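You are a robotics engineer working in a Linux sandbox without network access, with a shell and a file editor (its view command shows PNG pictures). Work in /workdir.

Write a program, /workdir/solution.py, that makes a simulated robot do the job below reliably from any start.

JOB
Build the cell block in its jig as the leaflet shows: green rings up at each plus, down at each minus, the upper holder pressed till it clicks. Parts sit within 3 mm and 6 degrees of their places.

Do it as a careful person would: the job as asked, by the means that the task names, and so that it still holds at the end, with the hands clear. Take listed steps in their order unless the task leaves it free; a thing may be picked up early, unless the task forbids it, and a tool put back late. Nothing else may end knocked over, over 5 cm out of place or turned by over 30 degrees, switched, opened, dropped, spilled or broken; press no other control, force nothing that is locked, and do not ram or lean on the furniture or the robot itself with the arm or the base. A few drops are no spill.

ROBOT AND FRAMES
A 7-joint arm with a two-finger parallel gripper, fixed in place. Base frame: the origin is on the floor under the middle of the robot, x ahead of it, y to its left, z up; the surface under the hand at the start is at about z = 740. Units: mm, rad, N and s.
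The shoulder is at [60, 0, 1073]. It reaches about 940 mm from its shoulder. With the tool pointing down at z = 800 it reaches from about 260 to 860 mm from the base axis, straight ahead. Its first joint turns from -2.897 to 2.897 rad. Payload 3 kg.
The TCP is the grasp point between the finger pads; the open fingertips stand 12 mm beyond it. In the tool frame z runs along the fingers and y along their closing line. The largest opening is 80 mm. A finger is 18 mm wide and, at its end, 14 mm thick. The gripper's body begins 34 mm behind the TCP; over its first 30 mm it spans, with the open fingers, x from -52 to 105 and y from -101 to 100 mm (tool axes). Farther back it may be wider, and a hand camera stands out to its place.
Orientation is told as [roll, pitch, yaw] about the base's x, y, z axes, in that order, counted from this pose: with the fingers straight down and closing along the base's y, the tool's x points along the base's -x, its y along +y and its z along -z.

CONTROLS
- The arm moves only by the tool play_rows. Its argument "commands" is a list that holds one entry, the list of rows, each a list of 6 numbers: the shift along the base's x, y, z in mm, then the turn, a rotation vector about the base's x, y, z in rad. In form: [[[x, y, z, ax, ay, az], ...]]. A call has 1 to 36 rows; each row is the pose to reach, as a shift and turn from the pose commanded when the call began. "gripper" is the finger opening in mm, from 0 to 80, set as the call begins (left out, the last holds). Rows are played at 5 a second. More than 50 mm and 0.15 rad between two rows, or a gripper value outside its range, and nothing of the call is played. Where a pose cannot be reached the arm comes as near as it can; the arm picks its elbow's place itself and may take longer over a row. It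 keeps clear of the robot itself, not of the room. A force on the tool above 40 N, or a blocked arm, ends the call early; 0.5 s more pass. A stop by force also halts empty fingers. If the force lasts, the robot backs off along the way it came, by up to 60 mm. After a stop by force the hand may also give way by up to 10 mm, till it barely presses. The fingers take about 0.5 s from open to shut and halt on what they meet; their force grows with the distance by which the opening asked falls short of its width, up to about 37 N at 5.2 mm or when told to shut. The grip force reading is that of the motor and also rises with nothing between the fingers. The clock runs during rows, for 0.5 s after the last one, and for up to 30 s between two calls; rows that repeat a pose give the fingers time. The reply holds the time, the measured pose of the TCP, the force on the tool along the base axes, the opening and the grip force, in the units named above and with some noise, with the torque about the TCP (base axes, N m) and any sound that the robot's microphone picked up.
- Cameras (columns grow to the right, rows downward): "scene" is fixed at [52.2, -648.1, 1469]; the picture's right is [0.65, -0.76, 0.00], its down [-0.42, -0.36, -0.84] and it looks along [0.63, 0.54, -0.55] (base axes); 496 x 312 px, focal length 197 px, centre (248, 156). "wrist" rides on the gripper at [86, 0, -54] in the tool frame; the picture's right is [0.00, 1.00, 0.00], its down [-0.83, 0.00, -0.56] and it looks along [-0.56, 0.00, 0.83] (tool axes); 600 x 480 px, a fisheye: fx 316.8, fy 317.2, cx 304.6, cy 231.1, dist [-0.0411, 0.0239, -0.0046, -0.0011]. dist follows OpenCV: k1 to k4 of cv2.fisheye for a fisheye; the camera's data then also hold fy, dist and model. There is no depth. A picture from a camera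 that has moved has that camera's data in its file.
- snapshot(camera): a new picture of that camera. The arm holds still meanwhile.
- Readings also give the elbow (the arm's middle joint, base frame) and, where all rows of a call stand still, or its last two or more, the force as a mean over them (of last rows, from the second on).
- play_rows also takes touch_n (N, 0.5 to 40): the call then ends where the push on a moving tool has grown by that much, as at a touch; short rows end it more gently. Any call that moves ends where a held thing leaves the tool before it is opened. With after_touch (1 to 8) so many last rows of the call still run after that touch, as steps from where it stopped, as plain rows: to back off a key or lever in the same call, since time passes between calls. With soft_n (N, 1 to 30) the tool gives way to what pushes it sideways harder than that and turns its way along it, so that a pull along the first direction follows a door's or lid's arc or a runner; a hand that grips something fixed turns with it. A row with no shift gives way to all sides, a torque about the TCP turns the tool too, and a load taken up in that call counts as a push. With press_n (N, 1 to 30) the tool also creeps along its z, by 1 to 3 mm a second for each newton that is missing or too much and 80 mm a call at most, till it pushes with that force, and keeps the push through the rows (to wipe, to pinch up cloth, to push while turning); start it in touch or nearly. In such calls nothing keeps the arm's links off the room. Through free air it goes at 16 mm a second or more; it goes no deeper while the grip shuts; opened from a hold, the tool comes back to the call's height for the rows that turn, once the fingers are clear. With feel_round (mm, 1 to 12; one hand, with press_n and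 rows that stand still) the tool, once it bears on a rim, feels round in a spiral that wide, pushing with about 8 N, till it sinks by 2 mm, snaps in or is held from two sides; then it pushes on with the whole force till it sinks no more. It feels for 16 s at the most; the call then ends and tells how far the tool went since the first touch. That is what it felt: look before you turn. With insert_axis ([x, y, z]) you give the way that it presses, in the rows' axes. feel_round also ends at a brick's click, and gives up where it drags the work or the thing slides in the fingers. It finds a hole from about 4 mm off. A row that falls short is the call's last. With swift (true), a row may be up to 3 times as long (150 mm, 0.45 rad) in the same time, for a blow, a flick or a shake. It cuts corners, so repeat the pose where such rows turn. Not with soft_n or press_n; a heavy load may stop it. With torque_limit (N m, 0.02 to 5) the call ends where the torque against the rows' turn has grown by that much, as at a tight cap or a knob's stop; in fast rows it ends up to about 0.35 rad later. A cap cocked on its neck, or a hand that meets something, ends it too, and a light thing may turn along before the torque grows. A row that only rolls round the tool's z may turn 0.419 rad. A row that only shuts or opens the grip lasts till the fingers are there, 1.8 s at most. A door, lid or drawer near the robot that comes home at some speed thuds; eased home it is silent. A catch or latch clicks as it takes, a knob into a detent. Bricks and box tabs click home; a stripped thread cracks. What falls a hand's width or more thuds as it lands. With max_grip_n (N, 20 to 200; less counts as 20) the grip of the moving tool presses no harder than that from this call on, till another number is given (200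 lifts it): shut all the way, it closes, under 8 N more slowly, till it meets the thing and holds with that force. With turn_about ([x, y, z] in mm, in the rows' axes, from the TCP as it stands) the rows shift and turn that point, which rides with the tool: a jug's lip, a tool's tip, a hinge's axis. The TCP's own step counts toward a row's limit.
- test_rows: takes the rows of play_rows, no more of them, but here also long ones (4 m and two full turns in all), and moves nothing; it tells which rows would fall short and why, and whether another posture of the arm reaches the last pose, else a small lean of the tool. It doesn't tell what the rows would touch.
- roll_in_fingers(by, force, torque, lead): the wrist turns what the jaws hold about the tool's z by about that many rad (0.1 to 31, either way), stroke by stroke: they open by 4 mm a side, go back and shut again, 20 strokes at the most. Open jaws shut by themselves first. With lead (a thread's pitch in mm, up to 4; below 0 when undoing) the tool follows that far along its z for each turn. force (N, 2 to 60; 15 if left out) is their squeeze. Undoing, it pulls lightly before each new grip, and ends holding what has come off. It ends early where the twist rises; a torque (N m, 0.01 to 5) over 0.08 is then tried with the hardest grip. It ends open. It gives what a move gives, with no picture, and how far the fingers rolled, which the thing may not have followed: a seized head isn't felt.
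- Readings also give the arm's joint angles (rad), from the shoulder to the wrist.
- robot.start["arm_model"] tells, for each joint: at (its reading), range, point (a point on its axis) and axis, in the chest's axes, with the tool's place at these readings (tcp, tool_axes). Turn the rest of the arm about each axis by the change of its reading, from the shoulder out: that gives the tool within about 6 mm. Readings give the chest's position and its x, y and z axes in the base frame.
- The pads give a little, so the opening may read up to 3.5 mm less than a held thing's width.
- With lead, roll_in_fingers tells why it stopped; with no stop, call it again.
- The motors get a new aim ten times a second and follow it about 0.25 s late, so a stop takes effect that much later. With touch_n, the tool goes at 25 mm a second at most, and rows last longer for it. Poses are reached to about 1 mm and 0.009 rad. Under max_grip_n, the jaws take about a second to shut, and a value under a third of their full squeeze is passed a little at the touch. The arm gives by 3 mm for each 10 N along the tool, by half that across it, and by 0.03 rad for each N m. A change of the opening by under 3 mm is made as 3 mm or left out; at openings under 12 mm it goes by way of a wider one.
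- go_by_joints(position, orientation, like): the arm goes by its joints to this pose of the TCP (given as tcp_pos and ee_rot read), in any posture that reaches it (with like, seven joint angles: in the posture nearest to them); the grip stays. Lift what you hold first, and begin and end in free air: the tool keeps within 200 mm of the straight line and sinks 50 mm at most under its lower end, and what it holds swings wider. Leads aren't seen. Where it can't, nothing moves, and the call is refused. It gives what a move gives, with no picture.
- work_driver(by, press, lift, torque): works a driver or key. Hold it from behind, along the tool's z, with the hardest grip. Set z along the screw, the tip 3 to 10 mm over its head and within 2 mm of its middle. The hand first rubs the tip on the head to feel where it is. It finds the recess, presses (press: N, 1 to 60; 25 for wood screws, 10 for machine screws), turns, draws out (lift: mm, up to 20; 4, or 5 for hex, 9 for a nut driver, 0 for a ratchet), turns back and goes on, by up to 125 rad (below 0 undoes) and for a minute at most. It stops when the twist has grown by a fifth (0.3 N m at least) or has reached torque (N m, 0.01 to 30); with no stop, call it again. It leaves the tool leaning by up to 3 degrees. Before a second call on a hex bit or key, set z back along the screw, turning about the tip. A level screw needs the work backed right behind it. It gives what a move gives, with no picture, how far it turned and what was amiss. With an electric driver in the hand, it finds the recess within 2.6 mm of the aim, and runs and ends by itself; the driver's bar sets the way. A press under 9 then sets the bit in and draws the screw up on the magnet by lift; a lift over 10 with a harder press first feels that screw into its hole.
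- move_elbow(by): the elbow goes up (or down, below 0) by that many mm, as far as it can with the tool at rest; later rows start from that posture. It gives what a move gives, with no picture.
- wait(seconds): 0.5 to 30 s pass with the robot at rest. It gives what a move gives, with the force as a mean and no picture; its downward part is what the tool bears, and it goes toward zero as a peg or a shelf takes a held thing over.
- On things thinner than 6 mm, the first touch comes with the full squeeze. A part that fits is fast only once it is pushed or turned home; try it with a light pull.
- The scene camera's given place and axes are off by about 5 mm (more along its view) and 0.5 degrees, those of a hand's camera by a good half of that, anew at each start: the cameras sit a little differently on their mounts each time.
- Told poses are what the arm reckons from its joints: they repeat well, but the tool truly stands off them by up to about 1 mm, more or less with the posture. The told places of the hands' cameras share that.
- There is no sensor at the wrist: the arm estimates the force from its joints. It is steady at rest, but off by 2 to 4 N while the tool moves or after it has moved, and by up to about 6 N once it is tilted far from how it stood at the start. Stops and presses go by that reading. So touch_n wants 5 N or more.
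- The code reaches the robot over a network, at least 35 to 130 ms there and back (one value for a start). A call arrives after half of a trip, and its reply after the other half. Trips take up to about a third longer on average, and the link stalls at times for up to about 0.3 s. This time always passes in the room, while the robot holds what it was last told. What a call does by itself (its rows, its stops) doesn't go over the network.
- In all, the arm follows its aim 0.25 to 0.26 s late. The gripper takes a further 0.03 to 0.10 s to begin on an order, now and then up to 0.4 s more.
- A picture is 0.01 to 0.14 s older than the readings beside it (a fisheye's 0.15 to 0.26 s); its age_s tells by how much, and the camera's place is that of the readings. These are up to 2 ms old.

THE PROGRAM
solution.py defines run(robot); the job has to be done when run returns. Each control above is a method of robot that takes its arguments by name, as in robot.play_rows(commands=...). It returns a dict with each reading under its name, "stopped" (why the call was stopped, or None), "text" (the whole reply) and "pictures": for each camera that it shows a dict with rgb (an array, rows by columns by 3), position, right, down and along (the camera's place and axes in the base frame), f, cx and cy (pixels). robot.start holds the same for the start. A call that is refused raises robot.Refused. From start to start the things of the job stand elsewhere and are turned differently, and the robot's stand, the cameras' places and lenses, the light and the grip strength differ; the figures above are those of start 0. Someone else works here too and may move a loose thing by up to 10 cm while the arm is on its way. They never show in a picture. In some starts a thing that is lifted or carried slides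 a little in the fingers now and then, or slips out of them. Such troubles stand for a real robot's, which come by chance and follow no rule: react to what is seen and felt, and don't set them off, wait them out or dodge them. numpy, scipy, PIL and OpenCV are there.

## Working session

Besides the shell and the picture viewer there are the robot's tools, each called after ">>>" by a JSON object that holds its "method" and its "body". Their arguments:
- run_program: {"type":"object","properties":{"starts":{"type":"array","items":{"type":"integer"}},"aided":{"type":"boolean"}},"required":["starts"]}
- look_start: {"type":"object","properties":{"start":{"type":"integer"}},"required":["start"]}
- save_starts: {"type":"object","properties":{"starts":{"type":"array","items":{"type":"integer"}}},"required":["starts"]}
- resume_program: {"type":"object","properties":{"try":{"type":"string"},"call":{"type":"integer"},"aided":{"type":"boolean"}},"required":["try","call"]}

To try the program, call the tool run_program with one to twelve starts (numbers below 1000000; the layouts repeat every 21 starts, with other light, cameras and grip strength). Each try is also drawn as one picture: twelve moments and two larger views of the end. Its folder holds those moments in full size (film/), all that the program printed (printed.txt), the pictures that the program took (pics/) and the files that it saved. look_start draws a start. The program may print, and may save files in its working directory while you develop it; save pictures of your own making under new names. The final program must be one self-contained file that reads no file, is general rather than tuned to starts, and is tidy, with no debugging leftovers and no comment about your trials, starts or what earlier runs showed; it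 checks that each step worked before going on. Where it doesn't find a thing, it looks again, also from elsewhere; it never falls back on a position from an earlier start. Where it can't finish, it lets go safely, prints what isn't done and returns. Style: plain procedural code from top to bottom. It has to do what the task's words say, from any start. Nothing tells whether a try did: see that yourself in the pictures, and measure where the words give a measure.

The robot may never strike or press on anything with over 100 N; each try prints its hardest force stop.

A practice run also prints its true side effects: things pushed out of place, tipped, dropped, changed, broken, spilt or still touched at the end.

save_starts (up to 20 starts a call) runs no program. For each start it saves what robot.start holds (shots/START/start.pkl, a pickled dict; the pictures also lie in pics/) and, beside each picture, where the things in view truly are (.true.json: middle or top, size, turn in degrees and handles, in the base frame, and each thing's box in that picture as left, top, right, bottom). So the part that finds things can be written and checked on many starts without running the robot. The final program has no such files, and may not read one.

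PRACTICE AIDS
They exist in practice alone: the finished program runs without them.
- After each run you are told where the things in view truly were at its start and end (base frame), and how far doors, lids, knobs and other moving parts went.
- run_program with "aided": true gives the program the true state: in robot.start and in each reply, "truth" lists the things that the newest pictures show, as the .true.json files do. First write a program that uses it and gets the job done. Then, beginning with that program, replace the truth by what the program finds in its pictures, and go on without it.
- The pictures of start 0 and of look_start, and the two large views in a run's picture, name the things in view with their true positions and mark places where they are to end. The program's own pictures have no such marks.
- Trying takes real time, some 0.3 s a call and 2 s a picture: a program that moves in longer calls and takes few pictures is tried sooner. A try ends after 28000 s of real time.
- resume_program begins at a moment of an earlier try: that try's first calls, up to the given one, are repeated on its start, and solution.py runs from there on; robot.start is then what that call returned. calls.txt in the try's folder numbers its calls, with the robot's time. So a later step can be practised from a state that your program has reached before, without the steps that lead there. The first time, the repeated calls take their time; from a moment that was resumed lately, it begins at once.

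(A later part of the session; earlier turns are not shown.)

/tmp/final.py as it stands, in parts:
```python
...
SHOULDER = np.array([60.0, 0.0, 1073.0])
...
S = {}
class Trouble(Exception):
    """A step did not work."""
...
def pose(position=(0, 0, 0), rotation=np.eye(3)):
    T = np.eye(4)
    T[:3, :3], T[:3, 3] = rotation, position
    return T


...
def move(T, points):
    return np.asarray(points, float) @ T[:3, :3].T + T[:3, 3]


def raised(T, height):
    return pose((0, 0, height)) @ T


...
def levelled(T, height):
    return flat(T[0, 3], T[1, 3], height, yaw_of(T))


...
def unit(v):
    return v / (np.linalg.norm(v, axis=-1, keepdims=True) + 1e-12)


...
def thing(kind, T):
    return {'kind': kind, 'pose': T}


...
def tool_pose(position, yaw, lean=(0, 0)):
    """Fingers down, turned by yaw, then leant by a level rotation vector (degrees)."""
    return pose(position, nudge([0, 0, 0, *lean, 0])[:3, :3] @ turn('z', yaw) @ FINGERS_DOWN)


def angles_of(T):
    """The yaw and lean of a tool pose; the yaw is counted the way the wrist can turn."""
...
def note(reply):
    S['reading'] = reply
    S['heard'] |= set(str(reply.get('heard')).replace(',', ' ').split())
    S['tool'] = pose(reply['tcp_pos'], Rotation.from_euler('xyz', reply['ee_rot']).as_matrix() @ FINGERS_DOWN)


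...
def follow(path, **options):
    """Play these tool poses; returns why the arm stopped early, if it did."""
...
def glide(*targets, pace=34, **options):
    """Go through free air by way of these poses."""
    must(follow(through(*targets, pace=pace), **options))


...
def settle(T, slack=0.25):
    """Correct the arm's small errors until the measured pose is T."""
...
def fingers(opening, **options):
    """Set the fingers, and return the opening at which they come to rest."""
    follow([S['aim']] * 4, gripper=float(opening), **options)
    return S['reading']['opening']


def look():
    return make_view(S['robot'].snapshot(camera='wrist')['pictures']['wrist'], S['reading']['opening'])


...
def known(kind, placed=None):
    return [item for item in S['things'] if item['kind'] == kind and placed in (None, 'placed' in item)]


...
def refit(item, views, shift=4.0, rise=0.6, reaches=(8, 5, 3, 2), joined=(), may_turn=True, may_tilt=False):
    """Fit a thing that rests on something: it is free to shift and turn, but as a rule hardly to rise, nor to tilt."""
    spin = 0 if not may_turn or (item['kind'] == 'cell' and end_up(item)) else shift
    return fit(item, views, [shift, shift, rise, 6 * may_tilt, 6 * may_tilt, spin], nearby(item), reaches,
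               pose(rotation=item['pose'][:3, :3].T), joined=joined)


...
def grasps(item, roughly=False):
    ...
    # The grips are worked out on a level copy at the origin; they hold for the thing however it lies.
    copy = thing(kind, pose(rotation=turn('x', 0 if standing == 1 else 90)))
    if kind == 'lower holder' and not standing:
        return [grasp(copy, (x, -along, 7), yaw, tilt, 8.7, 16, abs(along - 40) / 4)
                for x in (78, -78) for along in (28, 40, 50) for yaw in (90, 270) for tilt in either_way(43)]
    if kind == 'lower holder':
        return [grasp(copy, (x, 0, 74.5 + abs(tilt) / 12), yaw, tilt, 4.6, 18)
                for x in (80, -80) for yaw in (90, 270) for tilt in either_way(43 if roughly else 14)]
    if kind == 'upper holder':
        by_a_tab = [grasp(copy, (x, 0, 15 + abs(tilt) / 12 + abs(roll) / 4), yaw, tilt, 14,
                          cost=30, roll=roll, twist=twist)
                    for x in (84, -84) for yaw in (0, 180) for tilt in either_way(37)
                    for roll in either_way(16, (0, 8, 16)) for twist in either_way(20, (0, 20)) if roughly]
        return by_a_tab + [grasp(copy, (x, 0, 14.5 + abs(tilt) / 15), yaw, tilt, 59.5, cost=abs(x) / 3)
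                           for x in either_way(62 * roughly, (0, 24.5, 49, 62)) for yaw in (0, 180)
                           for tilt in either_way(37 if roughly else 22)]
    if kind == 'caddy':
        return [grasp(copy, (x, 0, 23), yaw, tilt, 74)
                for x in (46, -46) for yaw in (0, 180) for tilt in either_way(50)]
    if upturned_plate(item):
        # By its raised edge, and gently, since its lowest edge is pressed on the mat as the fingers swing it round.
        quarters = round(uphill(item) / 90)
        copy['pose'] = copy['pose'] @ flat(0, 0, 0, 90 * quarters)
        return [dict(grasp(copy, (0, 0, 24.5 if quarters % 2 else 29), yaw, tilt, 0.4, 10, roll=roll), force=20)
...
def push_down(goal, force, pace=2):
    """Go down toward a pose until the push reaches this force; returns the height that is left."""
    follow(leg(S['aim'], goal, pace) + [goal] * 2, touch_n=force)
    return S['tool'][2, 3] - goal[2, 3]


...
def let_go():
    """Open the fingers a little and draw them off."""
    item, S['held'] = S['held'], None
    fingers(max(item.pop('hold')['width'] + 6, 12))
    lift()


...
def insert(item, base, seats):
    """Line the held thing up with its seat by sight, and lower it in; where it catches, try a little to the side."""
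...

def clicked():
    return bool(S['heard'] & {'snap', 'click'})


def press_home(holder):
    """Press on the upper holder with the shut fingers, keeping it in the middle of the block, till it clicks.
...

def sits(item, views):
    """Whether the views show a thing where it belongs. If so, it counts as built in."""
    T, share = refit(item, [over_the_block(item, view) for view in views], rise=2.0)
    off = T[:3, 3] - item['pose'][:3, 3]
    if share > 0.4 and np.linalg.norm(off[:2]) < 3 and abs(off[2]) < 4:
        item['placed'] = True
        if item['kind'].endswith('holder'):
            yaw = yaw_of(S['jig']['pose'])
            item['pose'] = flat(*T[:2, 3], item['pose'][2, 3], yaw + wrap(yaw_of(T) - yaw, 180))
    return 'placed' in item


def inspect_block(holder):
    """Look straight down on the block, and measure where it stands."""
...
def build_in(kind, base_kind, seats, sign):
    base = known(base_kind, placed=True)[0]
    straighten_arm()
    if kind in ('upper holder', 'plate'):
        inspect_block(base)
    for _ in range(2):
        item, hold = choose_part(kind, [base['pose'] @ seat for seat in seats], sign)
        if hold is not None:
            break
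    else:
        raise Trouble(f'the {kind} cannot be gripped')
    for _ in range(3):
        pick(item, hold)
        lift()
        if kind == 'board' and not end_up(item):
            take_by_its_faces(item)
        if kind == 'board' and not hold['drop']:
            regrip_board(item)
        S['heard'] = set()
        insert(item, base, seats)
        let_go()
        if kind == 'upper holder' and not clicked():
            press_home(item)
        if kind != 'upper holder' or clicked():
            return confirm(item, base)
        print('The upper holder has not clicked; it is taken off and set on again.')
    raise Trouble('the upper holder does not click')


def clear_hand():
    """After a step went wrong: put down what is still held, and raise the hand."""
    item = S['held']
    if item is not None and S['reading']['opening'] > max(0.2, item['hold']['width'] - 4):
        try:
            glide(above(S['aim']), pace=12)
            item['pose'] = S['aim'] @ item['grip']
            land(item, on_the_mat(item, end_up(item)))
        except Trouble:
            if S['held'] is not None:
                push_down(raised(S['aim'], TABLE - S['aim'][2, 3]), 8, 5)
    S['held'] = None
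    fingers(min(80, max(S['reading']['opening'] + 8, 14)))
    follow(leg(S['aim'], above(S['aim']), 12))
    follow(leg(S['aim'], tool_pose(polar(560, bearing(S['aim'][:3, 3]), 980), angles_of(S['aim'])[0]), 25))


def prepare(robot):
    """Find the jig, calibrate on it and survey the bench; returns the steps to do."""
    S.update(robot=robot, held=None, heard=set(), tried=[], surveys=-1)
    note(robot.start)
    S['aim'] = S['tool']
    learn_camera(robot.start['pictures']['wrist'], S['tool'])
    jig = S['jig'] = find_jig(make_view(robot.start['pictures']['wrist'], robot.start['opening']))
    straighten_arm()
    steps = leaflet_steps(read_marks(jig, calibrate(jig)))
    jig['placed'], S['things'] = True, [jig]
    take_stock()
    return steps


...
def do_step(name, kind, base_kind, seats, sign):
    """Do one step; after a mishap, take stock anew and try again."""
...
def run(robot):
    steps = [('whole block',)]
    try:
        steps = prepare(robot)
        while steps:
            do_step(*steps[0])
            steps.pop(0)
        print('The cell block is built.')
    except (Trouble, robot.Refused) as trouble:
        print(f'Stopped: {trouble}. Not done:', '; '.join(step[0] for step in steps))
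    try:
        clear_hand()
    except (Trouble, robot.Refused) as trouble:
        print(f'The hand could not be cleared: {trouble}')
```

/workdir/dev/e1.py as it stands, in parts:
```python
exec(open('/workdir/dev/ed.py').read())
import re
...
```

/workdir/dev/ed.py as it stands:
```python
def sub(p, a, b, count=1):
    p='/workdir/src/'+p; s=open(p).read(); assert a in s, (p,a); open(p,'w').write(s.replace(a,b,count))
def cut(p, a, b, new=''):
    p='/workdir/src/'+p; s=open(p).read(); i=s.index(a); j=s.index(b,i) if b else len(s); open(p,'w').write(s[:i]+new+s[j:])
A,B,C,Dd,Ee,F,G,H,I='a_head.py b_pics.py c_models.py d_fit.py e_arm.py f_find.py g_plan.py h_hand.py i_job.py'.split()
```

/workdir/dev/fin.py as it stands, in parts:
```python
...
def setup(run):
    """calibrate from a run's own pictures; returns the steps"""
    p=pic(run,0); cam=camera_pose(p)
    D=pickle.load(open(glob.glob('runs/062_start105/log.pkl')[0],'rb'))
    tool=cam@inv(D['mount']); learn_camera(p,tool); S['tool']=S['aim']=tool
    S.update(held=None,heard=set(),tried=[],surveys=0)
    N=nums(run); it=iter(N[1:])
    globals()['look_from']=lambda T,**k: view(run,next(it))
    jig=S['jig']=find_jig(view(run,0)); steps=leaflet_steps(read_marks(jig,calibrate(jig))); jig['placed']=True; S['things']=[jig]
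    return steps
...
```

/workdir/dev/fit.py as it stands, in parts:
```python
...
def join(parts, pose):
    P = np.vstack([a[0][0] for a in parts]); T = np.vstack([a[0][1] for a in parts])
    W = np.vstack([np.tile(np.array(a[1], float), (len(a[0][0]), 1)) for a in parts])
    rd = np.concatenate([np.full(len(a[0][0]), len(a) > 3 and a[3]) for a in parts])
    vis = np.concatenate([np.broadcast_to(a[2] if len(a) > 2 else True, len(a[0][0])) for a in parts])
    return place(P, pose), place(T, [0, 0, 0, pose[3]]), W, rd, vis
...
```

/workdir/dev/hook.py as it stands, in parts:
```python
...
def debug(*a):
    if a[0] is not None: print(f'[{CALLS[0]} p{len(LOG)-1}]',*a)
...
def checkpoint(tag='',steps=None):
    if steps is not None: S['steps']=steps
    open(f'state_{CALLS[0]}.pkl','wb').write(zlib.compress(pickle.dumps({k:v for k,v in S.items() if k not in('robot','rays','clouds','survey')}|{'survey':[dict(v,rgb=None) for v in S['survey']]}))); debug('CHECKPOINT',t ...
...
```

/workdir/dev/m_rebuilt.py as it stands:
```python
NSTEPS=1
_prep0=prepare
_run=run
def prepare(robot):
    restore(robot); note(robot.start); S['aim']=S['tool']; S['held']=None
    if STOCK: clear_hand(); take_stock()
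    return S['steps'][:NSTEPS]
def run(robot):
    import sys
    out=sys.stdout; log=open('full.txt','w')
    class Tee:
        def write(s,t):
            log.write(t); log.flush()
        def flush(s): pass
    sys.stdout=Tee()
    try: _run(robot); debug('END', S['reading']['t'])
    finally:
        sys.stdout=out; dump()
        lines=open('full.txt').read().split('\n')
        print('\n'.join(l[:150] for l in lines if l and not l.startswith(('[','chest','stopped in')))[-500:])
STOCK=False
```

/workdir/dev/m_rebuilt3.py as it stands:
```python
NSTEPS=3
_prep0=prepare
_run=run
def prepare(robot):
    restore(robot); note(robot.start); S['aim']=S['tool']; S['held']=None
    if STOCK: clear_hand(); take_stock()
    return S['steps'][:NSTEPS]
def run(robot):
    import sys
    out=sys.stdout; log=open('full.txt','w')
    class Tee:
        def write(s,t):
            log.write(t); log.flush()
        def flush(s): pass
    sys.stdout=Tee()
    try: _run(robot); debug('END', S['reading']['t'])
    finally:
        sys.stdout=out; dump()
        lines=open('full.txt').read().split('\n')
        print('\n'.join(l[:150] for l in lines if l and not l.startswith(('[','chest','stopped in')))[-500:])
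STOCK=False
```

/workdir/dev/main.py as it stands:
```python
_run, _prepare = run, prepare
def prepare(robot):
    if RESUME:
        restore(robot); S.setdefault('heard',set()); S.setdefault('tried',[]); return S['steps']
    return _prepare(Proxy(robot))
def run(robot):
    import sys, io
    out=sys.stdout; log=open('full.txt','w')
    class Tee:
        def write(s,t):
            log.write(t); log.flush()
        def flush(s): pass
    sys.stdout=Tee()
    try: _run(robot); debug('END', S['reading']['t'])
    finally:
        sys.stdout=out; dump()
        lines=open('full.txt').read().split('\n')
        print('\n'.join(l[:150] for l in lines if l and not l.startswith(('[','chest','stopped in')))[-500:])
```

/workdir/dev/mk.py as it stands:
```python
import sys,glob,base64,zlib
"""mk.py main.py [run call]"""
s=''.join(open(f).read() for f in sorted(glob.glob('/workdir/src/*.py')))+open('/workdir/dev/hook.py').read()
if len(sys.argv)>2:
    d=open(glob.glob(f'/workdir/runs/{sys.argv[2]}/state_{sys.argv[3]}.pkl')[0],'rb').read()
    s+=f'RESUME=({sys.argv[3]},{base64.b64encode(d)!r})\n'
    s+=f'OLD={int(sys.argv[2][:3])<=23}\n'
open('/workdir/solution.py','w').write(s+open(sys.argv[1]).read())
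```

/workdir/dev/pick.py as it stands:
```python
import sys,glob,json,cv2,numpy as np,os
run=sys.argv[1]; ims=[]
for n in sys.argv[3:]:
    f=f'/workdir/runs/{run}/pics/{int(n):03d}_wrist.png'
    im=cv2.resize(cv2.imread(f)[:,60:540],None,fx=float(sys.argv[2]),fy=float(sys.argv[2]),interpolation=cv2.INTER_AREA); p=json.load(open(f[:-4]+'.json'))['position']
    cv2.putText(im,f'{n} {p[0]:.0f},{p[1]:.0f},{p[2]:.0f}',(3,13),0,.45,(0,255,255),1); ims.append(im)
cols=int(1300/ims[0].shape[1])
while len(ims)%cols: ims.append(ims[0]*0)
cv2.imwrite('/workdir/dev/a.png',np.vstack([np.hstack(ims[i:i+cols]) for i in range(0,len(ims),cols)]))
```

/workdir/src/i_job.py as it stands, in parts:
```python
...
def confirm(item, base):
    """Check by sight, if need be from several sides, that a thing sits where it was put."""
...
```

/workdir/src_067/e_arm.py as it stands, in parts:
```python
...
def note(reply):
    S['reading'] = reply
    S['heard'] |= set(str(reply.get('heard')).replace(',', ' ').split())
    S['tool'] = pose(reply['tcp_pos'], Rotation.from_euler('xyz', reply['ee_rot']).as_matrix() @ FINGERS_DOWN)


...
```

```bash
cd /workdir && rm -rf src && cp -r src_067 src && python - <<'EOF'
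exec(open('/workdir/dev/ed.py').read())
sub(Ee,'''    S['reading'] = reply
    S['heard'] |= set(str(reply.get('heard')).replace(',', ' ').split())
''','''    """Keep a reading. The upper holder's catch is heard to snap as it takes, and to pop as it lets go."""
    S['reading'] = reply
    for sound in str(reply.get('heard')).replace(',', ' ').split():
        S['latched'] = sound in ('snap', 'click') or S['latched'] and sound != 'pop'
''')
cut(I,'def clicked():','def sits(item, views):','''def press_home(holder, along=0.0):
    """Press on the upper holder with the shut fingers, steering it to the middle of the block, till it clicks.

    If it does not, its pose is left as it was seen, so that it can be taken off again.
    """
    glide(raised(S['aim'], 25))
    seen, share = refit(thing(holder['kind'], raised(holder['pose'], 4)), [look()], 2.0, 3.0)
    off = (seen - known('lower holder')[0]['pose'])[:3, 3]
    debug('resting', np.r_[off[:2], seen[2, 3] - holder['pose'][2, 3]], round(share, 2))
    if share < 0.4:
        raise Trouble('the upper holder does not sit on the cells')
    if seen[2, 3] > holder['pose'][2, 3] + 8.5:
        holder['pose'] = seen
        return
    T = tool_pose(move(levelled(seen, holder['pose'][2, 3]), (along, 0, 23.7)), angles_of(S['aim'])[0])
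    middle = pose(-off * (1, 1, 0)) @ T
    fingers(0)
    glide(raised(T, 10), pace=8, touch_n=12)
    settle(raised(T, 10), 0.4)
    rest, goal = S['reading']['contact_force'][2], None
    for height in range(3, -14, -2):
        stopped = follow([raised(T, height)] * 3)
        push, tip = S['reading']['contact_force'][2] - rest, S['tool'][:3, 3]
        debug('press', height, (S['tool'] - middle)[:3, 3], S['reading']['contact_force'])
        if stopped or S['latched'] or push > 30:
            break
        if goal is None:
            # The holder follows the fingers, and these drift away from the robot as the arm presses.
            goal = tip - off - 0.8 * unit(tip - SHOULDER)
        if push > 3:
            T = pose((goal - tip) * (0.7, 0.7, 0)) @ T
    for pace in (2, 5):
        if not S['latched']:
            glide(raised(T, 10))
            push_down(raised(T, -20), 38, pace)
            debug('hard press', (S['tool'] - middle)[:3, 3], S['reading']['contact_force'])
    glide(raised(middle, 15), pace=8)
    if not S['latched']:
        holder['pose'] = seen


''')
sub(I,'''        S['heard'] = set()
        insert(item, base, seats)
        let_go()
        if kind == 'upper holder' and not clicked():
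            press_home(item)
        if kind != 'upper holder' or clicked():
''','''        if kind == 'upper holder':
            S['latched'] = False
        insert(item, base, seats)
        let_go()
        if kind == 'upper holder' and not S['latched']:
            press_home(item)
        if kind != 'upper holder' or S['latched']:
''')
sub(I,"heard=set(), tried","latched=False, tried")
sub(I,'''def clear_hand():''','''def check_catch():
    """If the upper holder has let go since it was pressed home, press it again, between the tabs of two plates."""
    holder = known('upper holder')[0]
    for along in (-24.5, 24.5):
        if not S['latched']:
            inspect_block(holder)
            press_home(holder, along)
    if not S['latched']:
        raise Trouble('the upper holder has come loose')


def clear_hand():''')
sub(I,'''    steps = [('whole block',)]
    try:
        steps = prepare(robot)
        while steps:
            debug(checkpoint(steps=steps))
            do_step(*steps[0])
            steps.pop(0)
        print('The cell block is built.')
    except Exception as trouble:
        print(f'Stopped: {trouble}. Not done:', '; '.join(step[0] for step in steps))
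''','''    steps = [('whole block',)]
    try:
        steps = prepare(robot)
        while steps:
            debug(checkpoint(steps=steps))
            do_step(*steps[0])
            steps.pop(0)
        check_catch()
        print('The cell block is built.')
    except Exception as trouble:
        print(f'Stopped: {trouble}. Not done:', '; '.join(step[0] for step in steps) or 'click of the upper holder')
''')
EOF
grep -n "heard\|clicked" src/*.py dev/main.py dev/m_one.py dev/hook.py dev/fin.py | cut -c1-150
sed -i "s/S.setdefault('heard',set())/S.setdefault('latched',any(t['kind']=='upper holder' and 'placed' in t for t in S['things']))/" dev/main.py dev/m_one.py
sed -i "s/heard=set()/latched=False/" dev/fin.py
sed -i "s/restore(robot); note(robot.start)/restore(robot); S['latched']=any(t['kind']=='upper holder' and 'placed' in t for t in S['things']); note(robot.start)/" dev/m_rebuilt.py dev/m_rebuilt3.py
python dev/final.py /tmp/f.py
grep -n "STEP upper" runs/045_start81/full.txt runs/060_start90/full.txt runs/062_start107/full.txt runs/062_start115/full.txt; ls runs/060_start90/state_* | tail -30 | tr '\n' ' '
```

```text
src/e_arm.py:35:    """Keep a reading. The upper holder's catch is heard to snap as it takes, and to pop as it lets go."""
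src/e_arm.py:37:    for sound in str(reply.get('heard')).replace(',', ' ').split():
src/i_job.py:166:        print('The upper holder has not clicked; it is taken off and set on again.')
dev/main.py:4:        restore(robot); S.setdefault('heard',set()); S.setdefault('tried',[]); return S['steps']
dev/m_one.py:4:        restore(robot); S.setdefault('heard',set()); S.setdefault('tried',[]); return S['steps']
dev/hook.py:21:            snd={q:r[q] for q in r if 'sound' in q or 'heard' in q}
dev/fin.py:12:    S.update(held=None,heard=set(),tried=[],surveys=0)
unused top: set()
UNDEFINED in through {'pace'}
UNDEFINED in glide {'pace'}
1834 lines False False
runs/045_start81/full.txt:232:[537 p131] STEP upper holder
runs/060_start90/full.txt:208:[414 p93] STEP upper holder
runs/062_start107/full.txt:213:[440 p90] STEP upper holder
runs/062_start115/full.txt:208:[404 p80] STEP upper holder
runs/060_start90/state_100.pkl runs/060_start90/state_121.pkl runs/060_start90/state_142.pkl runs/060_start90/state_167.pkl runs/060_start90/state_197.pkl runs/060_start90/state_221.pkl runs/060_start90/state_239.pkl runs/060_start90/state_260.pkl runs/060_start90/state_278.pkl runs/060_start90/state_296.pkl runs/060_start90/state_32.pkl runs/060_start90/state_344.pkl runs/060_start90/state_378.pkl runs/060_start90/state_414.pkl runs/060_start90/state_450.pkl runs/060_start90/state_485.pkl runs/060_start90/state_513.pkl runs/060_start90/state_53.pkl runs/060_start90/state_76.pkl 
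```

```bash
cd /workdir && (cat dev/main.py; cat <<'EOF'
_check=check_catch
def check_catch():
    debug('FAKE POP, latched was',S['latched']); S['latched']=False; _check()
EOF
) > dev/m_catch.py && python dev/mk.py dev/m_catch.py 060_start90 414
```

```text
(no output)
```

>>> {"method": "resume_program", "body": {"try": "060_start90", "call": 414}}

```text
start 90: the program ran to its end; ended at 1053 s after 161 calls; force stops 3, the hardest at 44 N; side effects: none; picture: runs/071_start90/film.png
truly, at the start (base frame, mm): black lower holder middle [833.0, 221.0, 776.0], turned 7.0 degrees; green sensing board middle [620.0, 547.0, 781.0], turned -18.0 degrees; banded cell middle [828.0, -166.0, 775.0], turned 46.0 degrees; banded cell middle [700.0, -233.0, 781.0], turned -61.0 degrees; banded cell middle [712.0, -297.0, 781.0], turned 80.0 degrees; banded cell middle [674.0, -271.0, 781.0], turned 33.0 degrees; banded cell middle [820.0, -114.0, 775.0], turned -169.0 degrees; banded cell middle [551.0, 290.0, 775.0], turned 8.0 degrees; banded cell middle [725.0, -195.0, 781.0], turned -155.0 degrees; banded cell middle [763.0, 346.0, 781.0], turned -166.0 degrees; banded cell middle [761.0, 392.0, 781.0], turned 100.0 degrees; banded cell middle [584.0, 457.0, 775.0], turned -31.0 degrees; banded cell middle [715.0, 390.0, 781.0], turned 53.0 degrees; banded cell middle [759.0, 438.0, 781.0], turned 6.0 degrees; tabbed nickel plate middle [903.0, -196.0, 750.0], turned -33.0 degrees; tabbed nickel plate middle [822.0, -383.0, 750.0], turned -62.0 degrees
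truly, at the end (base frame, mm): black lower holder middle [645.0, 99.0, 786.0], turned -90.0 degrees; banded cell middle [627.0, 136.0, 787.0], turned -162.0 degrees; banded cell middle [627.0, 38.0, 787.0], turned 152.0 degrees; banded cell middle [627.0, 87.0, 787.0], turned -53.0 degrees; banded cell middle [627.0, 161.0, 787.0], turned -75.0 degrees; banded cell middle [663.0, 38.0, 787.0], turned 80.0 degrees; tabbed nickel plate middle [645.0, 148.0, 835.0], turned -90.0 degrees; tabbed nickel plate middle [645.0, 100.0, 835.0], turned -90.0 degrees; tabbed nickel plate middle [645.0, 50.0, 835.0], turned -90.0 degrees; blue upper holder middle [645.0, 99.0, 821.0], turned -90.0 degrees; yellow cell caddy middle [719.0, -246.0, 752.0], turned -124.0 degrees; yellow cell caddy middle [738.0, 391.0, 752.0], turned -88.0 degrees
Stopped: the upper holder has come loose. Not done: click of the upper holder
```

```bash
cd /workdir && grep -E "resting|press|placed|>>|FAKE|STEP" runs/071_start90/full.txt | cut -c1-130
```

```text
[414 p-1] STEP upper holder
[434 p4] resting [0.6  0.98 4.34] 0.89
[439 p4] press 3 [0.77 1.23 5.42] [-2.4, 0.0, 4.3]
[440 p4] press 1 [0.67 1.13 5.32] [-0.7, 1.3, 7.0]
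[441 p4] press -1 [0.67 1.13 5.32] [-1.3, 2.7, 11.0]
[442 p4] press -3 [0.47 1.13 5.02] [0.0, 4.0, 13.0]
[443 p4] press -5 [0.47 1.23 4.42] [0.5, 5.4, 16.1]
[444 p4] >> None {'heard': 'snap'} [643.6, 99.6, 837.0]
[444 p4] press -7 [-0.83  0.93  0.52] [3.1, 7.4, 12.2]
[447 p5] placed [-0.43  0.48 -0.45] [0.   0.   0.02] 0.84
[447 p5] STEP nickel plate 1
[470 p10] placed [-0.61 -0.53  0.57] [0.   0.   0.06] 0.93
[470 p10] STEP nickel plate 2
[502 p16] placed [ 0.27 -1.65  4.6 ] [ 0.    0.   -0.35] 0.89
[510 p20] placed [ 0.03 -1.26  3.16] [0.   0.   0.01] 0.8
[510 p20] STEP nickel plate 3
[530 p25] placed [0.04 0.77 0.11] [ 0.    0.   -0.12] 0.94
[530 p25] FAKE POP, latched was True
[534 p27] resting [-0.09 -0.04  0.67] 1.0
[538 p27] press 3 [0.02 0.33 3.92] [-0.6, 0.7, 1.2]
[539 p27] press 1 [0.02 0.33 3.92] [0.8, 0.3, 3.7]
[540 p27] press -1 [0.02 0.33 3.82] [-0.6, -0.3, 7.8]
[541 p27] press -3 [0.02 0.33 3.82] [-1.5, 1.3, 11.7]
[542 p27] press -5 [0.02 0.33 3.72] [-0.8, 0.8, 15.0]
[543 p27] press -7 [0.12 0.43 3.62] [-2.1, 0.0, 19.4]
[544 p27] press -9 [0.12 0.43 3.52] [-1.4, -0.6, 23.0]
[545 p27] press -11 [0.12 0.43 3.52] [-2.5, 0.6, 26.6]
[546 p27] press -13 [0.12 0.43 3.42] [-1.6, -0.1, 30.2]
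[548 p27] >> stopped in row 13: the force on the tool passed its limit at {} [642.4, 123.0, 840.3]
[548 p27] hard press [-2.08 -0.17  3.82] [-2.1, 0.4, 2.2]
[550 p27] >> stopped in row 6: the force on the tool passed its limit at  {} [643.0, 122.0, 840.3]
[550 p27] hard press [-1.48 -1.17  3.82] [-3.0, -1.1, 4.3]
[555 p29] resting [0.81 0.37 0.51] 0.99
[559 p29] press 3 [1.15 0.53 3.15] [0.5, 0.6, 1.1]
[560 p29] press 1 [0.95 0.53 3.05] [0.8, -0.3, 5.4]
[561 p29] press -1 [0.75 0.53 3.05] [3.2, 1.0, 6.6]
[562 p29] press -3 [0.75 0.53 3.05] [1.8, 0.9, 10.6]
[563 p29] press -5 [0.55 0.63 2.95] [4.2, 2.2, 13.7]
[564 p29] press -7 [0.55 0.63 2.95] [2.5, 2.1, 18.1]
[565 p29] press -9 [0.35 0.53 2.85] [4.1, 3.1, 21.2]
[566 p29] press -11 [0.35 0.53 2.75] [2.6, 2.9, 25.6]
[567 p29] press -13 [0.15 0.43 2.75] [4.1, 4.1, 28.9]
[569 p29] hard press [-4.15 -2.27  3.15] [-0.4, 0.4, 1.4]
[571 p29] >> stopped in row 6: the force on the tool passed its limit at  {} [640.2, 71.8, 840.4]
[571 p29] hard press [-4.15 -2.37  3.25] [-0.7, 1.1, 0.3]
```

```bash
cd /workdir && awk '/STEP nickel plate 2/{f=1} /STEP nickel plate 3/{f=0} f' runs/071_start90/full.txt | cut -c1-120; ls runs/071_start90/pics/*wrist.png | xargs -n1 basename | cut -d_ -f1 | tr '\n' ' '; echo; echo "z of accepted plates in earlier runs:"; for f in runs/04[5-9]_*/full.txt runs/06[0-2]_*/full.txt; do awk '/STEP nickel plate 1/{f=1} f&&/\] placed/' $f; done | sed 's/.*placed \[ *//; s/\].*//' | awk '{printf "%.1f\n",$3}' | sort -n | uniq -c | awk '{printf "%s:%s ",$2,$1}'
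```

```text
[470 p10] STEP nickel plate 2
[472 p11] base [ 0.9   0.06  0.05  0.    0.   -0.03] 1.0
[472 p11] PART plate [ 822.17 -383.5   740.48] [118.4  -26.39 -14.27] [ 0.   0.  17.5]
[474 p12] locate plate [-0.28  0.    0.08] 0.94
[476 p13] locate plate [ 0.04 -0.3  -0.43] 0.95
[476 p13] locate plate [ 0.03  0.08 -0.05] 0.96
[480 p13] pick plate [-0.56  0.25 -0.47  0.04  0.02  0.13] width 1.4 39.3
[483 p14] grip [ 0.    0.    0.07  0.18  0.12 -0.19] [0.0, 0.67, 0.61, 0.61, 0.63, 0.65, 0.65, -0.12, 0.61, 0.45, -0.12]
[483 p14] base [-0.27 -0.48 -0.27  0.    0.    0.1 ] 1.0
[488 p14] settled [ 0.17 -0.05 -0.15 -0.14  0.17  0.17] [0.1, -1.7, 0.8]
[489 p14] down [ 3.08 -0.14 -5.4  -0.12  0.12  0.12] [0.1, -0.5, 1.1]
[491 p15] grip [-6.07 -0.01  7.28  0.08 -2.85 -0.09] [0.0, -0.06, -0.12, -0.12, 0.63, 0.65, 0.65, -0.12, 0.55, 0.45, -0.
[491 p15] base [-0.32  0.1  -0.17  0.    0.   -0.02] 1.0
[497 p15] settled [-0.08  0.02  0.18 -0.07 -0.04  0.27] [0.6, 1.3, 0.5]
[498 p15] down [-0.02  0.42  0.82 -0.07 -0.04  0.27] [0.4, 1.1, 0.9]
[502 p16] placed [ 0.27 -1.65  4.6 ] [ 0.    0.   -0.35] 0.89
[504 p17] base [ 0.6   0.64 -0.15  0.    0.   -0.12] 0.99
[510 p20] placed [ 0.03 -1.26  3.16] [0.   0.   0.01] 0.8
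[510 p20] CHECKPOINT 
462 464 466 468 474 482 496 498 500 502 508 520 522 524 526 533 541 553 555 557 559 561 563 565 567 573 582 584 586 605 607 
z of accepted plates in earlier runs:
-0.2:1 -0.1:6 -0.0:1 0.0:12 0.1:5 0.2:15 0.3:9 0.4:4 0.5:9 0.6:8 0.7:7 0.8:10 0.9:3 1.0:5 1.1:5 1.2:3 1.3:2 1.5:1 1.6:2 2.3:1 
```

```bash
cd /workdir && python dev/pick.py 071_start90 0.66 496 498 500 502 508 522 524 526 533 567 573 584
```

```text
(no output)
```

View /workdir/dev/a.png

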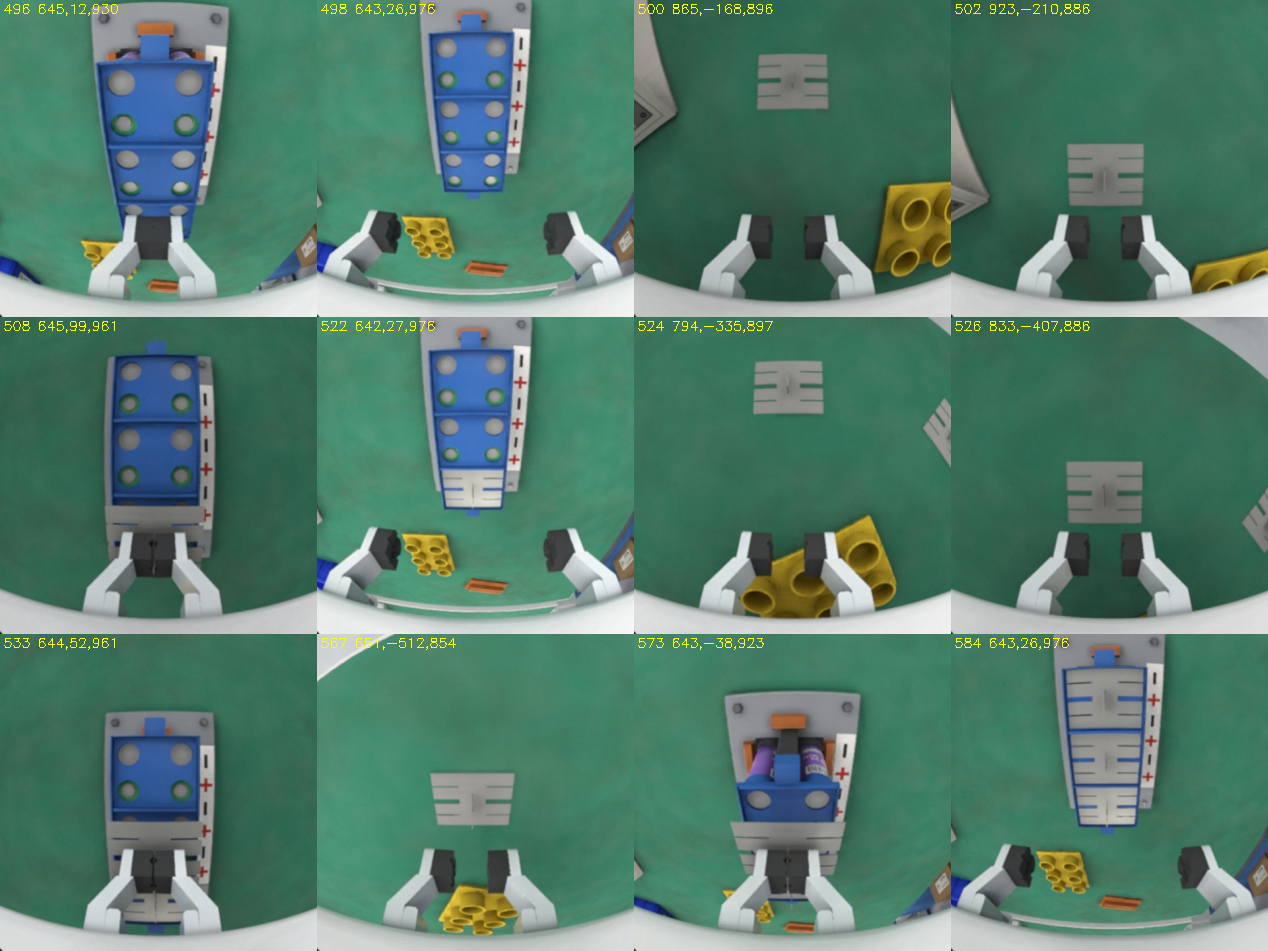

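```bash
cd /workdir && python - <<'EOF'
import cv2,numpy as np
ims=[]
for n,(x0,y0) in ((541,(200,170)),(553,(200,150)),(555,(200,80)),(557,(200,150)),(559,(200,150)),(561,(200,150)),(584,(200,80)),(607,(200,80))):
    im=cv2.imread(f'runs/071_start90/pics/{n:03d}_wrist.png')[y0:y0+220,x0:x0+210]
    im=cv2.resize(im,None,fx=1.5,fy=1.5,interpolation=cv2.INTER_CUBIC); cv2.putText(im,str(n),(3,14),0,.5,(0,255,255),1); ims.append(im)
cv2.imwrite('dev/a.png',np.vstack([np.hstack(ims[:4]),np.hstack(ims[4:])]))
EOF
```

```text
(no output)
```

View /workdir/dev/a.png

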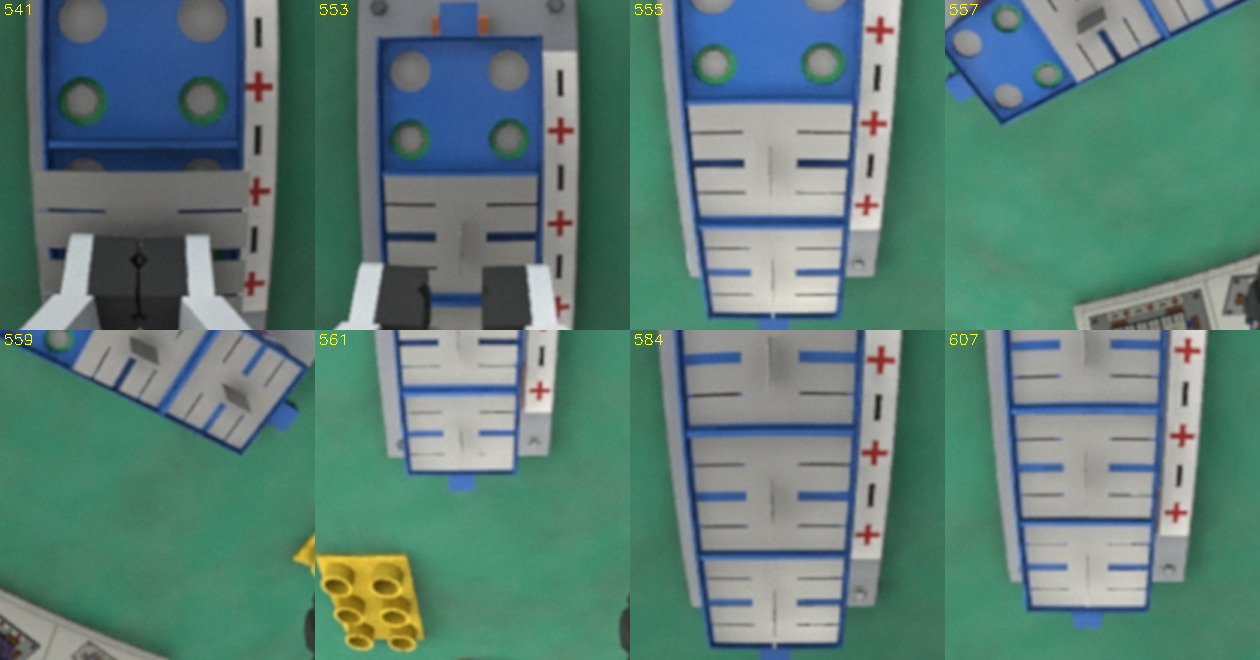

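```bash
cd /workdir && python - <<'EOF'
exec(open('/workdir/dev/ed.py').read())
sub(I,"np.linalg.norm(off[:2]) < 3 and abs(off[2]) < 4:","np.linalg.norm(off[:2]) < 3 and abs(off[2]) < (2.5 if item['kind'] == 'plate' else 4):")
EOF
python dev/final.py /tmp/f.py; sed -n '470p;498,503p' runs/071_start90/calls.txt; ls runs/071_start90/*.pkl; python dev/mk.py dev/main.py 071_start90 470
```

```text
unused top: set()
UNDEFINED in through {'pace'}
UNDEFINED in glide {'pace'}
1834 lines False False
470 885.4 s snapshot
498 930.3 s play_rows
499 931.9 s play_rows
500 933.6 s play_rows
501 934.8 s play_rows
502 934.8 s snapshot
503 937.8 s play_rows
runs/071_start90/log.pkl
runs/071_start90/state_414.pkl
runs/071_start90/state_447.pkl
runs/071_start90/state_470.pkl
runs/071_start90/state_510.pkl
```

>>> {"method": "resume_program", "body": {"try": "071_start90", "call": 470}}

```text
start 90: the program ran to its end; ended at 968 s after 50 calls; force stops 0; side effects: none; picture: runs/072_start90/film.png
truly, at the start (base frame, mm): black lower holder middle [833.0, 221.0, 776.0], turned 7.0 degrees; green sensing board middle [620.0, 547.0, 781.0], turned -18.0 degrees; banded cell middle [828.0, -166.0, 775.0], turned 46.0 degrees; banded cell middle [700.0, -233.0, 781.0], turned -61.0 degrees; banded cell middle [712.0, -297.0, 781.0], turned 80.0 degrees; banded cell middle [674.0, -271.0, 781.0], turned 33.0 degrees; banded cell middle [820.0, -114.0, 775.0], turned -169.0 degrees; banded cell middle [551.0, 290.0, 775.0], turned 8.0 degrees; banded cell middle [725.0, -195.0, 781.0], turned -155.0 degrees; banded cell middle [763.0, 346.0, 781.0], turned -166.0 degrees; banded cell middle [761.0, 392.0, 781.0], turned 100.0 degrees; banded cell middle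 [584.0, 457.0, 775.0], turned -31.0 degrees; banded cell middle [715.0, 390.0, 781.0], turned 53.0 degrees; banded cell middle [759.0, 438.0, 781.0], turned 6.0 degrees; tabbed nickel plate middle [903.0, -196.0, 750.0], turned -33.0 degrees; tabbed nickel plate middle [822.0, -383.0, 750.0], turned -62.0 degrees
truly, at the end (base frame, mm): black lower holder middle [645.0, 99.0, 786.0], turned -90.0 degrees; banded cell middle [627.0, 112.0, 787.0], turned -48.0 degrees; banded cell middle [627.0, 38.0, 787.0], turned 152.0 degrees; banded cell middle [627.0, 87.0, 787.0], turned -53.0 degrees; banded cell middle [627.0, 161.0, 787.0], turned -75.0 degrees; banded cell middle [662.0, 38.0, 787.0], turned 80.0 degrees; tabbed nickel plate middle [644.0, 148.0, 835.0], turned -90.0 degrees; tabbed nickel plate middle [644.0, 99.0, 835.0], turned -90.0 degrees; tabbed nickel plate middle [644.0, 50.0, 835.0], turned -90.0 degrees; blue upper holder middle [644.0, 99.0, 821.0], turned -90.0 degrees; yellow cell caddy middle [719.0, -246.0, 752.0], turned -124.0 degrees; yellow cell caddy middle [738.0, 391.0, 752.0], turned -88.0 degrees
The cell block is built.
```

```bash
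cd /workdir && cut -c1-150 runs/072_start90/full.txt; ls runs/072_start90/pics/*wrist.png | xargs -n1 basename | cut -d_ -f1 | tr '\n' ' '
```

```text
[470 p-1] CHECKPOINT 
[470 p-1] STEP nickel plate 2
[472 p0] base [ 0.77  0.09  0.07  0.    0.   -0.04] 1.0
[472 p0] PART plate [ 822.17 -383.5   740.48] [118.4  -26.39 -14.27] [ 0.   0.  17.5]
[474 p1] locate plate [-0.25  0.33  0.18] 0.96
[476 p2] locate plate [ 0.25 -0.91 -0.31] 0.95
[476 p2] locate plate [-0.    0.32 -0.7 ] 0.95
[480 p2] pick plate [ 0.25  0.14  0.2  -0.04 -0.09  0.07] width 1.7 39.1
[483 p3] grip [-0.8  -0.34 -0.    0.07 -0.22  0.  ] [0.92, 0.86, 0.8, 0.79, 0.8, 0.73, -0.12, 0.8, 0.79, 0.8, 0.8]
[483 p3] base [-0.51 -0.26 -0.33  0.    0.   -0.04] 1.0
[489 p3] settled [-0.12 -0.14  0.16 -0.1   0.18  0.09] [0.5, 1.6, -0.6]
[490 p3] down [ 0.02 -0.14  0.12 -0.04  0.18  0.19] [1.0, 1.8, 0.4]
[494 p4] placed [ 0.1  -0.75  0.57] [ 0.    0.   -0.02] 0.89
[494 p4] CHECKPOINT 
[494 p4] STEP nickel plate 3
[496 p5] base [ 0.57  0.37 -0.11  0.    0.    0.03] 1.0
[496 p5] PART plate [ 673.35 -428.36  740.91] [74.79  0.    0.  ] [-0.  0. 15.]
[498 p6] locate plate [-0.24  0.08 -0.01] 0.94
[500 p7] locate plate [-0.29 -0.33 -0.71] 0.94
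[500 p7] locate plate [ 0.18  0.34 -0.33] 0.94
[503 p7] pick plate [ 0.04 -0.   -0.44 -0.17 -0.17  0.05] width 0.9 38.9
[506 p8] grip [-0.67  0.02 -0.    0.17  0.11 -0.13] [0.89, 0.83, 0.77, 0.77, -0.12, -0.12, -0.12, 0.77, 0.77, 0.77, 0.77]
[506 p8] base [ 0.11 -0.34 -0.3   0.    0.    0.1 ] 0.85
[512 p8] settled [-0.09  0.4   0.32 -0.06 -0.23 -0.02] [-0.1, 2.1, -2.0]
[513 p8] down [-0.2  -0.2  -0.28  0.05 -0.12  0.1 ] [-1.0, 2.5, 3.7]
[517 p9] placed [ 0.51 -0.72  0.98] [ 0.    0.   -0.32] 0.77
The cell block is built.
[520 p9] END 968.2
522 524 526 528 535 546 548 551 553 559 570 
```

```bash
cd /workdir && (cat dev/main.py; cat <<'EOF'
_build=build_in; FIRST=[True]
def build_in(kind, base_kind, seats, sign):
    if FIRST:
        FIRST.pop(); CALLS[0]=500; note(S['robot'].r.start); S['aim']=S['tool']
        base=known(base_kind,placed=True)[0]
        item=min(known('plate',placed=False),key=lambda t:np.linalg.norm(t['pose'][:2,3]-(822,-383)))
        item['pose']=base['pose']@seats[0]
        return confirm(item,base)
    return _build(kind, base_kind, seats, sign)
EOF
) > dev/m_rib.py && python dev/mk.py dev/m_rib.py 071_start90 470
```

```text
(no output)
```

>>> {"method": "resume_program", "body": {"try": "071_start90", "call": 500, "aided": true}}

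```text
start 90: the program ran to its end; ended at 1332 s after 237 calls; force stops 0; side effects: none; picture: runs/073_start90/film.png
truly, at the start (base frame, mm): black lower holder middle [833.0, 221.0, 776.0], turned 7.0 degrees; green sensing board middle [620.0, 547.0, 781.0], turned -18.0 degrees; banded cell middle [828.0, -166.0, 775.0], turned 46.0 degrees; banded cell middle [700.0, -233.0, 781.0], turned -61.0 degrees; banded cell middle [712.0, -297.0, 781.0], turned 80.0 degrees; banded cell middle [674.0, -271.0, 781.0], turned 33.0 degrees; banded cell middle [820.0, -114.0, 775.0], turned -169.0 degrees; banded cell middle [551.0, 290.0, 775.0], turned 8.0 degrees; banded cell middle [725.0, -195.0, 781.0], turned -155.0 degrees; banded cell middle [763.0, 346.0, 781.0], turned -166.0 degrees; banded cell middle [761.0, 392.0, 781.0], turned 100.0 degrees; banded cell middle [584.0, 457.0, 775.0], turned -31.0 degrees; banded cell middle [715.0, 390.0, 781.0], turned 53.0 degrees; banded cell middle [759.0, 438.0, 781.0], turned 6.0 degrees; tabbed nickel plate middle [903.0, -196.0, 750.0], turned -33.0 degrees; tabbed nickel plate middle [822.0, -383.0, 750.0], turned -62.0 degrees
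truly, at the end (base frame, mm): black lower holder middle [645.0, 99.0, 786.0], turned -90.0 degrees; banded cell middle [627.0, 136.0, 787.0], turned -162.0 degrees; banded cell middle [627.0, 38.0, 787.0], turned 152.0 degrees; banded cell middle [627.0, 87.0, 787.0], turned -53.0 degrees; banded cell middle [627.0, 161.0, 787.0], turned -75.0 degrees; banded cell middle [662.0, 38.0, 787.0], turned 80.0 degrees; tabbed nickel plate middle [644.0, 148.0, 835.0], turned -90.0 degrees; tabbed nickel plate middle [644.0, 99.0, 837.0], turned -91.0 degrees; tabbed nickel plate middle [645.0, 50.0, 835.0], turned -90.0 degrees; blue upper holder middle [645.0, 99.0, 821.0], turned -90.0 degrees; yellow cell caddy middle [719.0, -246.0, 752.0], turned -124.0 degrees; yellow cell caddy middle [738.0, 391.0, 752.0], turned -88.0 degrees
nickel plate 2: the plate does not sit in its place
nickel plate 3: the plate slipped out of the fingers
nickel plate 3: the plate would not go in
The cell block is built.
```

```bash
cd /workdir && grep -v "locate\|settled\|base" runs/073_start90/full.txt | cut -c1-135
```

```text
[470 p-1] CHECKPOINT 
[470 p-1] STEP nickel plate 2
[502 p0] placed [-0.64 -2.02  3.44] [ 0.    0.   -0.46] 0.86
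[510 p4] placed [-0.44 -1.37  2.52] [ 0.    0.   -0.39] 0.78
nickel plate 2: the plate does not sit in its place
[537 p16] stray [304.72 205.92 765.  ] plate [288.15 179.31 744.60 yaw -89.77 tilt -15.18 -1.19] [0.27, 0.27, 0.27, 0.26, 0.27, 0.27]
[540 p16] straight [0.403, -0.197, 0.028, 2.433, 0.007, 0.906, -0.005] [ 0.24 -0.06  0.  ]
[546 p19] stray [ 304.72 -208.08  765.  ] plate [292.17 -194.81 740.81 yaw 179.56 tilt -6.65 -1.47] [0.27, 0.27, 0.27, 0.27, 0.27, 0.27
[552 p22] placed [-0.37 -1.73  2.36] [ 0.    0.   -0.19] 0.87
[552 p22] CHECKPOINT 
[552 p22] STEP nickel plate 3
[554 p23] PART plate [ 672.56 -428.76  741.1 ] [74.52  0.    0.  ] [-0.  0. 15.]
[562 p25] pick plate [-0.02 -0.13  0.03  0.    0.   -0.05] width 0.9 38.5
[564 p25] >> stopped in row 18: the held thing left the tool; the command {'heard': 'thud'} [639.8, -19.1, 920.5]
nickel plate 3: the plate slipped out of the fingers
[585 p34] CHECKPOINT stock
[585 p34] STEP nickel plate 3
[587 p35] PART plate [635.17 -66.04 740.22] [85.61  0.    0.  ] [-0.  0. 15.]
[594 p37] pick plate [-0.26 -0.29  0.18 -0.    0.06  0.03] width 0.9 38.9
[597 p38] grip [ 0.14  0.13  2.52  0.07 -2.65 -0.12] [0.0, 0.94, 0.88, 0.88, -0.12, -0.12, -0.12, 0.88, 0.88, 0.88, -0.12]
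[604 p38] down [-0.02 -0.42 -2.29  0.06 -0.01  0.03] [-1.4, 1.2, -0.8]
[606 p39] grip [-0.05  0.04 -0.    0.05  0.   -0.09] [1.0, 0.94, 0.88, 0.88, -0.12, -0.12, -0.12, 0.88, 0.88, 0.88, 0.88]
[613 p39] down [ 0.49 -0.38 -4.46  0.11  0.22  0.03] [-0.1, 0.1, -1.5]
[615 p40] grip [ 0.01 -0.04 -0.   -0.04  0.   -0.02] [1.0, 0.94, 0.88, 0.88, -0.12, -0.12, -0.12, 0.88, 0.88, 0.88, 0.88]
[619 p40] down [ 0.05  0.14 -2.36  0.19 -0.29 -0.01] [0.1, 1.0, -0.7]
[621 p41] grip [ 0.02  0.19 -0.    0.14  0.13  0.21] [1.0, 0.94, 0.88, 0.88, -0.12, -0.12, -0.12, 0.88, 0.88, 0.88, 0.88]
[628 p41] down [ 0.64 -1.42 -5.57  0.73  0.01  0.13] [1.1, -0.5, 0.1]
[630 p42] grip [-0.03 -0.1   0.    0.01  0.   -0.05] [1.0, 0.94, 0.88, 0.88, -0.12, -0.12, -0.12, 0.88, 0.88, 0.88, 0.88]
[636 p42] down [ 0.26 -0.17 -2.27  0.23 -0.28  0.02] [-2.6, -0.9, 5.9]
[638 p43] grip [0.06 0.22 0.   0.18 0.19 0.08] [1.0, 0.94, 0.88, 0.88, -0.12, -0.12, -0.12, 0.88, 0.88, 0.88, 0.88]
[645 p43] down [ 1.16 -0.16 -4.61  0.12 -0.2   0.01] [-1.1, 2.3, 0.2]
[647 p44] grip [-0.04 -0.04  0.    0.2   0.05  0.19] [1.0, 0.94, 0.88, 0.88, -0.12, -0.12, -0.12, 0.82, 0.88, 0.88, 0.88]
[654 p44] down [ 0.13 -0.17 -2.51  0.23 -0.31 -0.35] [-1.4, -1.0, 4.9]
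[656 p45] grip [-0.   -0.4   0.   -0.26 -0.22  0.  ] [0.95, 0.94, 0.88, 0.88, -0.12, -0.12, -0.12, 0.88, 0.88, 0.88, 0.88]
[662 p45] down [-0.59  0.29 -2.65 -0.11  0.16  0.19] [-1.0, 0.0, -1.3]
[664 p46] grip [-0.    0.16  0.   -0.12 -0.09 -0.18] [1.0, 0.94, 0.88, 0.88, -0.12, -0.12, -0.12, 0.88, 0.88, 0.88, 0.88]
[671 p46] down [-0.08  0.57 -2.44 -0.06  0.24 -0.01] [-0.4, 0.7, 0.5]
[673 p47] grip [-0.01  0.32 -0.    0.35  0.12  0.17] [1.0, 0.94, 0.88, 0.88, -0.12, -0.12, -0.12, 0.88, 0.88, 0.88, 0.88]
[680 p47] down [ 0.53 -0.37 -4.72  0.17 -0.1   0.28] [-0.3, 0.8, -0.4]
nickel plate 3: the plate would not go in
[689 p47] landed [-0.27  0.1  -1.98  0.31 -0.1  -0.21] [0.5, 0.8, -0.1]
[710 p56] CHECKPOINT stock
[710 p56] STEP nickel plate 3
[712 p57] PART plate [491.1  355.38 740.54] [75.44  0.    0.  ] [-0.  0. 15.]
[720 p59] pick plate [ 0.22 -0.11 -0.22  0.    0.    0.01] width 0.9 38.7
[723 p60] grip [-0.73 -0.07  0.    0.09  0.14  0.03] [1.0, 0.94, 0.88, -0.12, -0.12, -0.12, -0.12, 0.88, 0.88, 0.88, 0.88]
[730 p60] down [-0.68 -0.16 -0.43 -0.2   0.08 -0.09] [-1.8, 1.5, 3.4]
[734 p61] placed [0.04 0.85 0.42] [0.   0.   0.14] 0.92
The cell block is built.
[737 p61] END 1332.0
```

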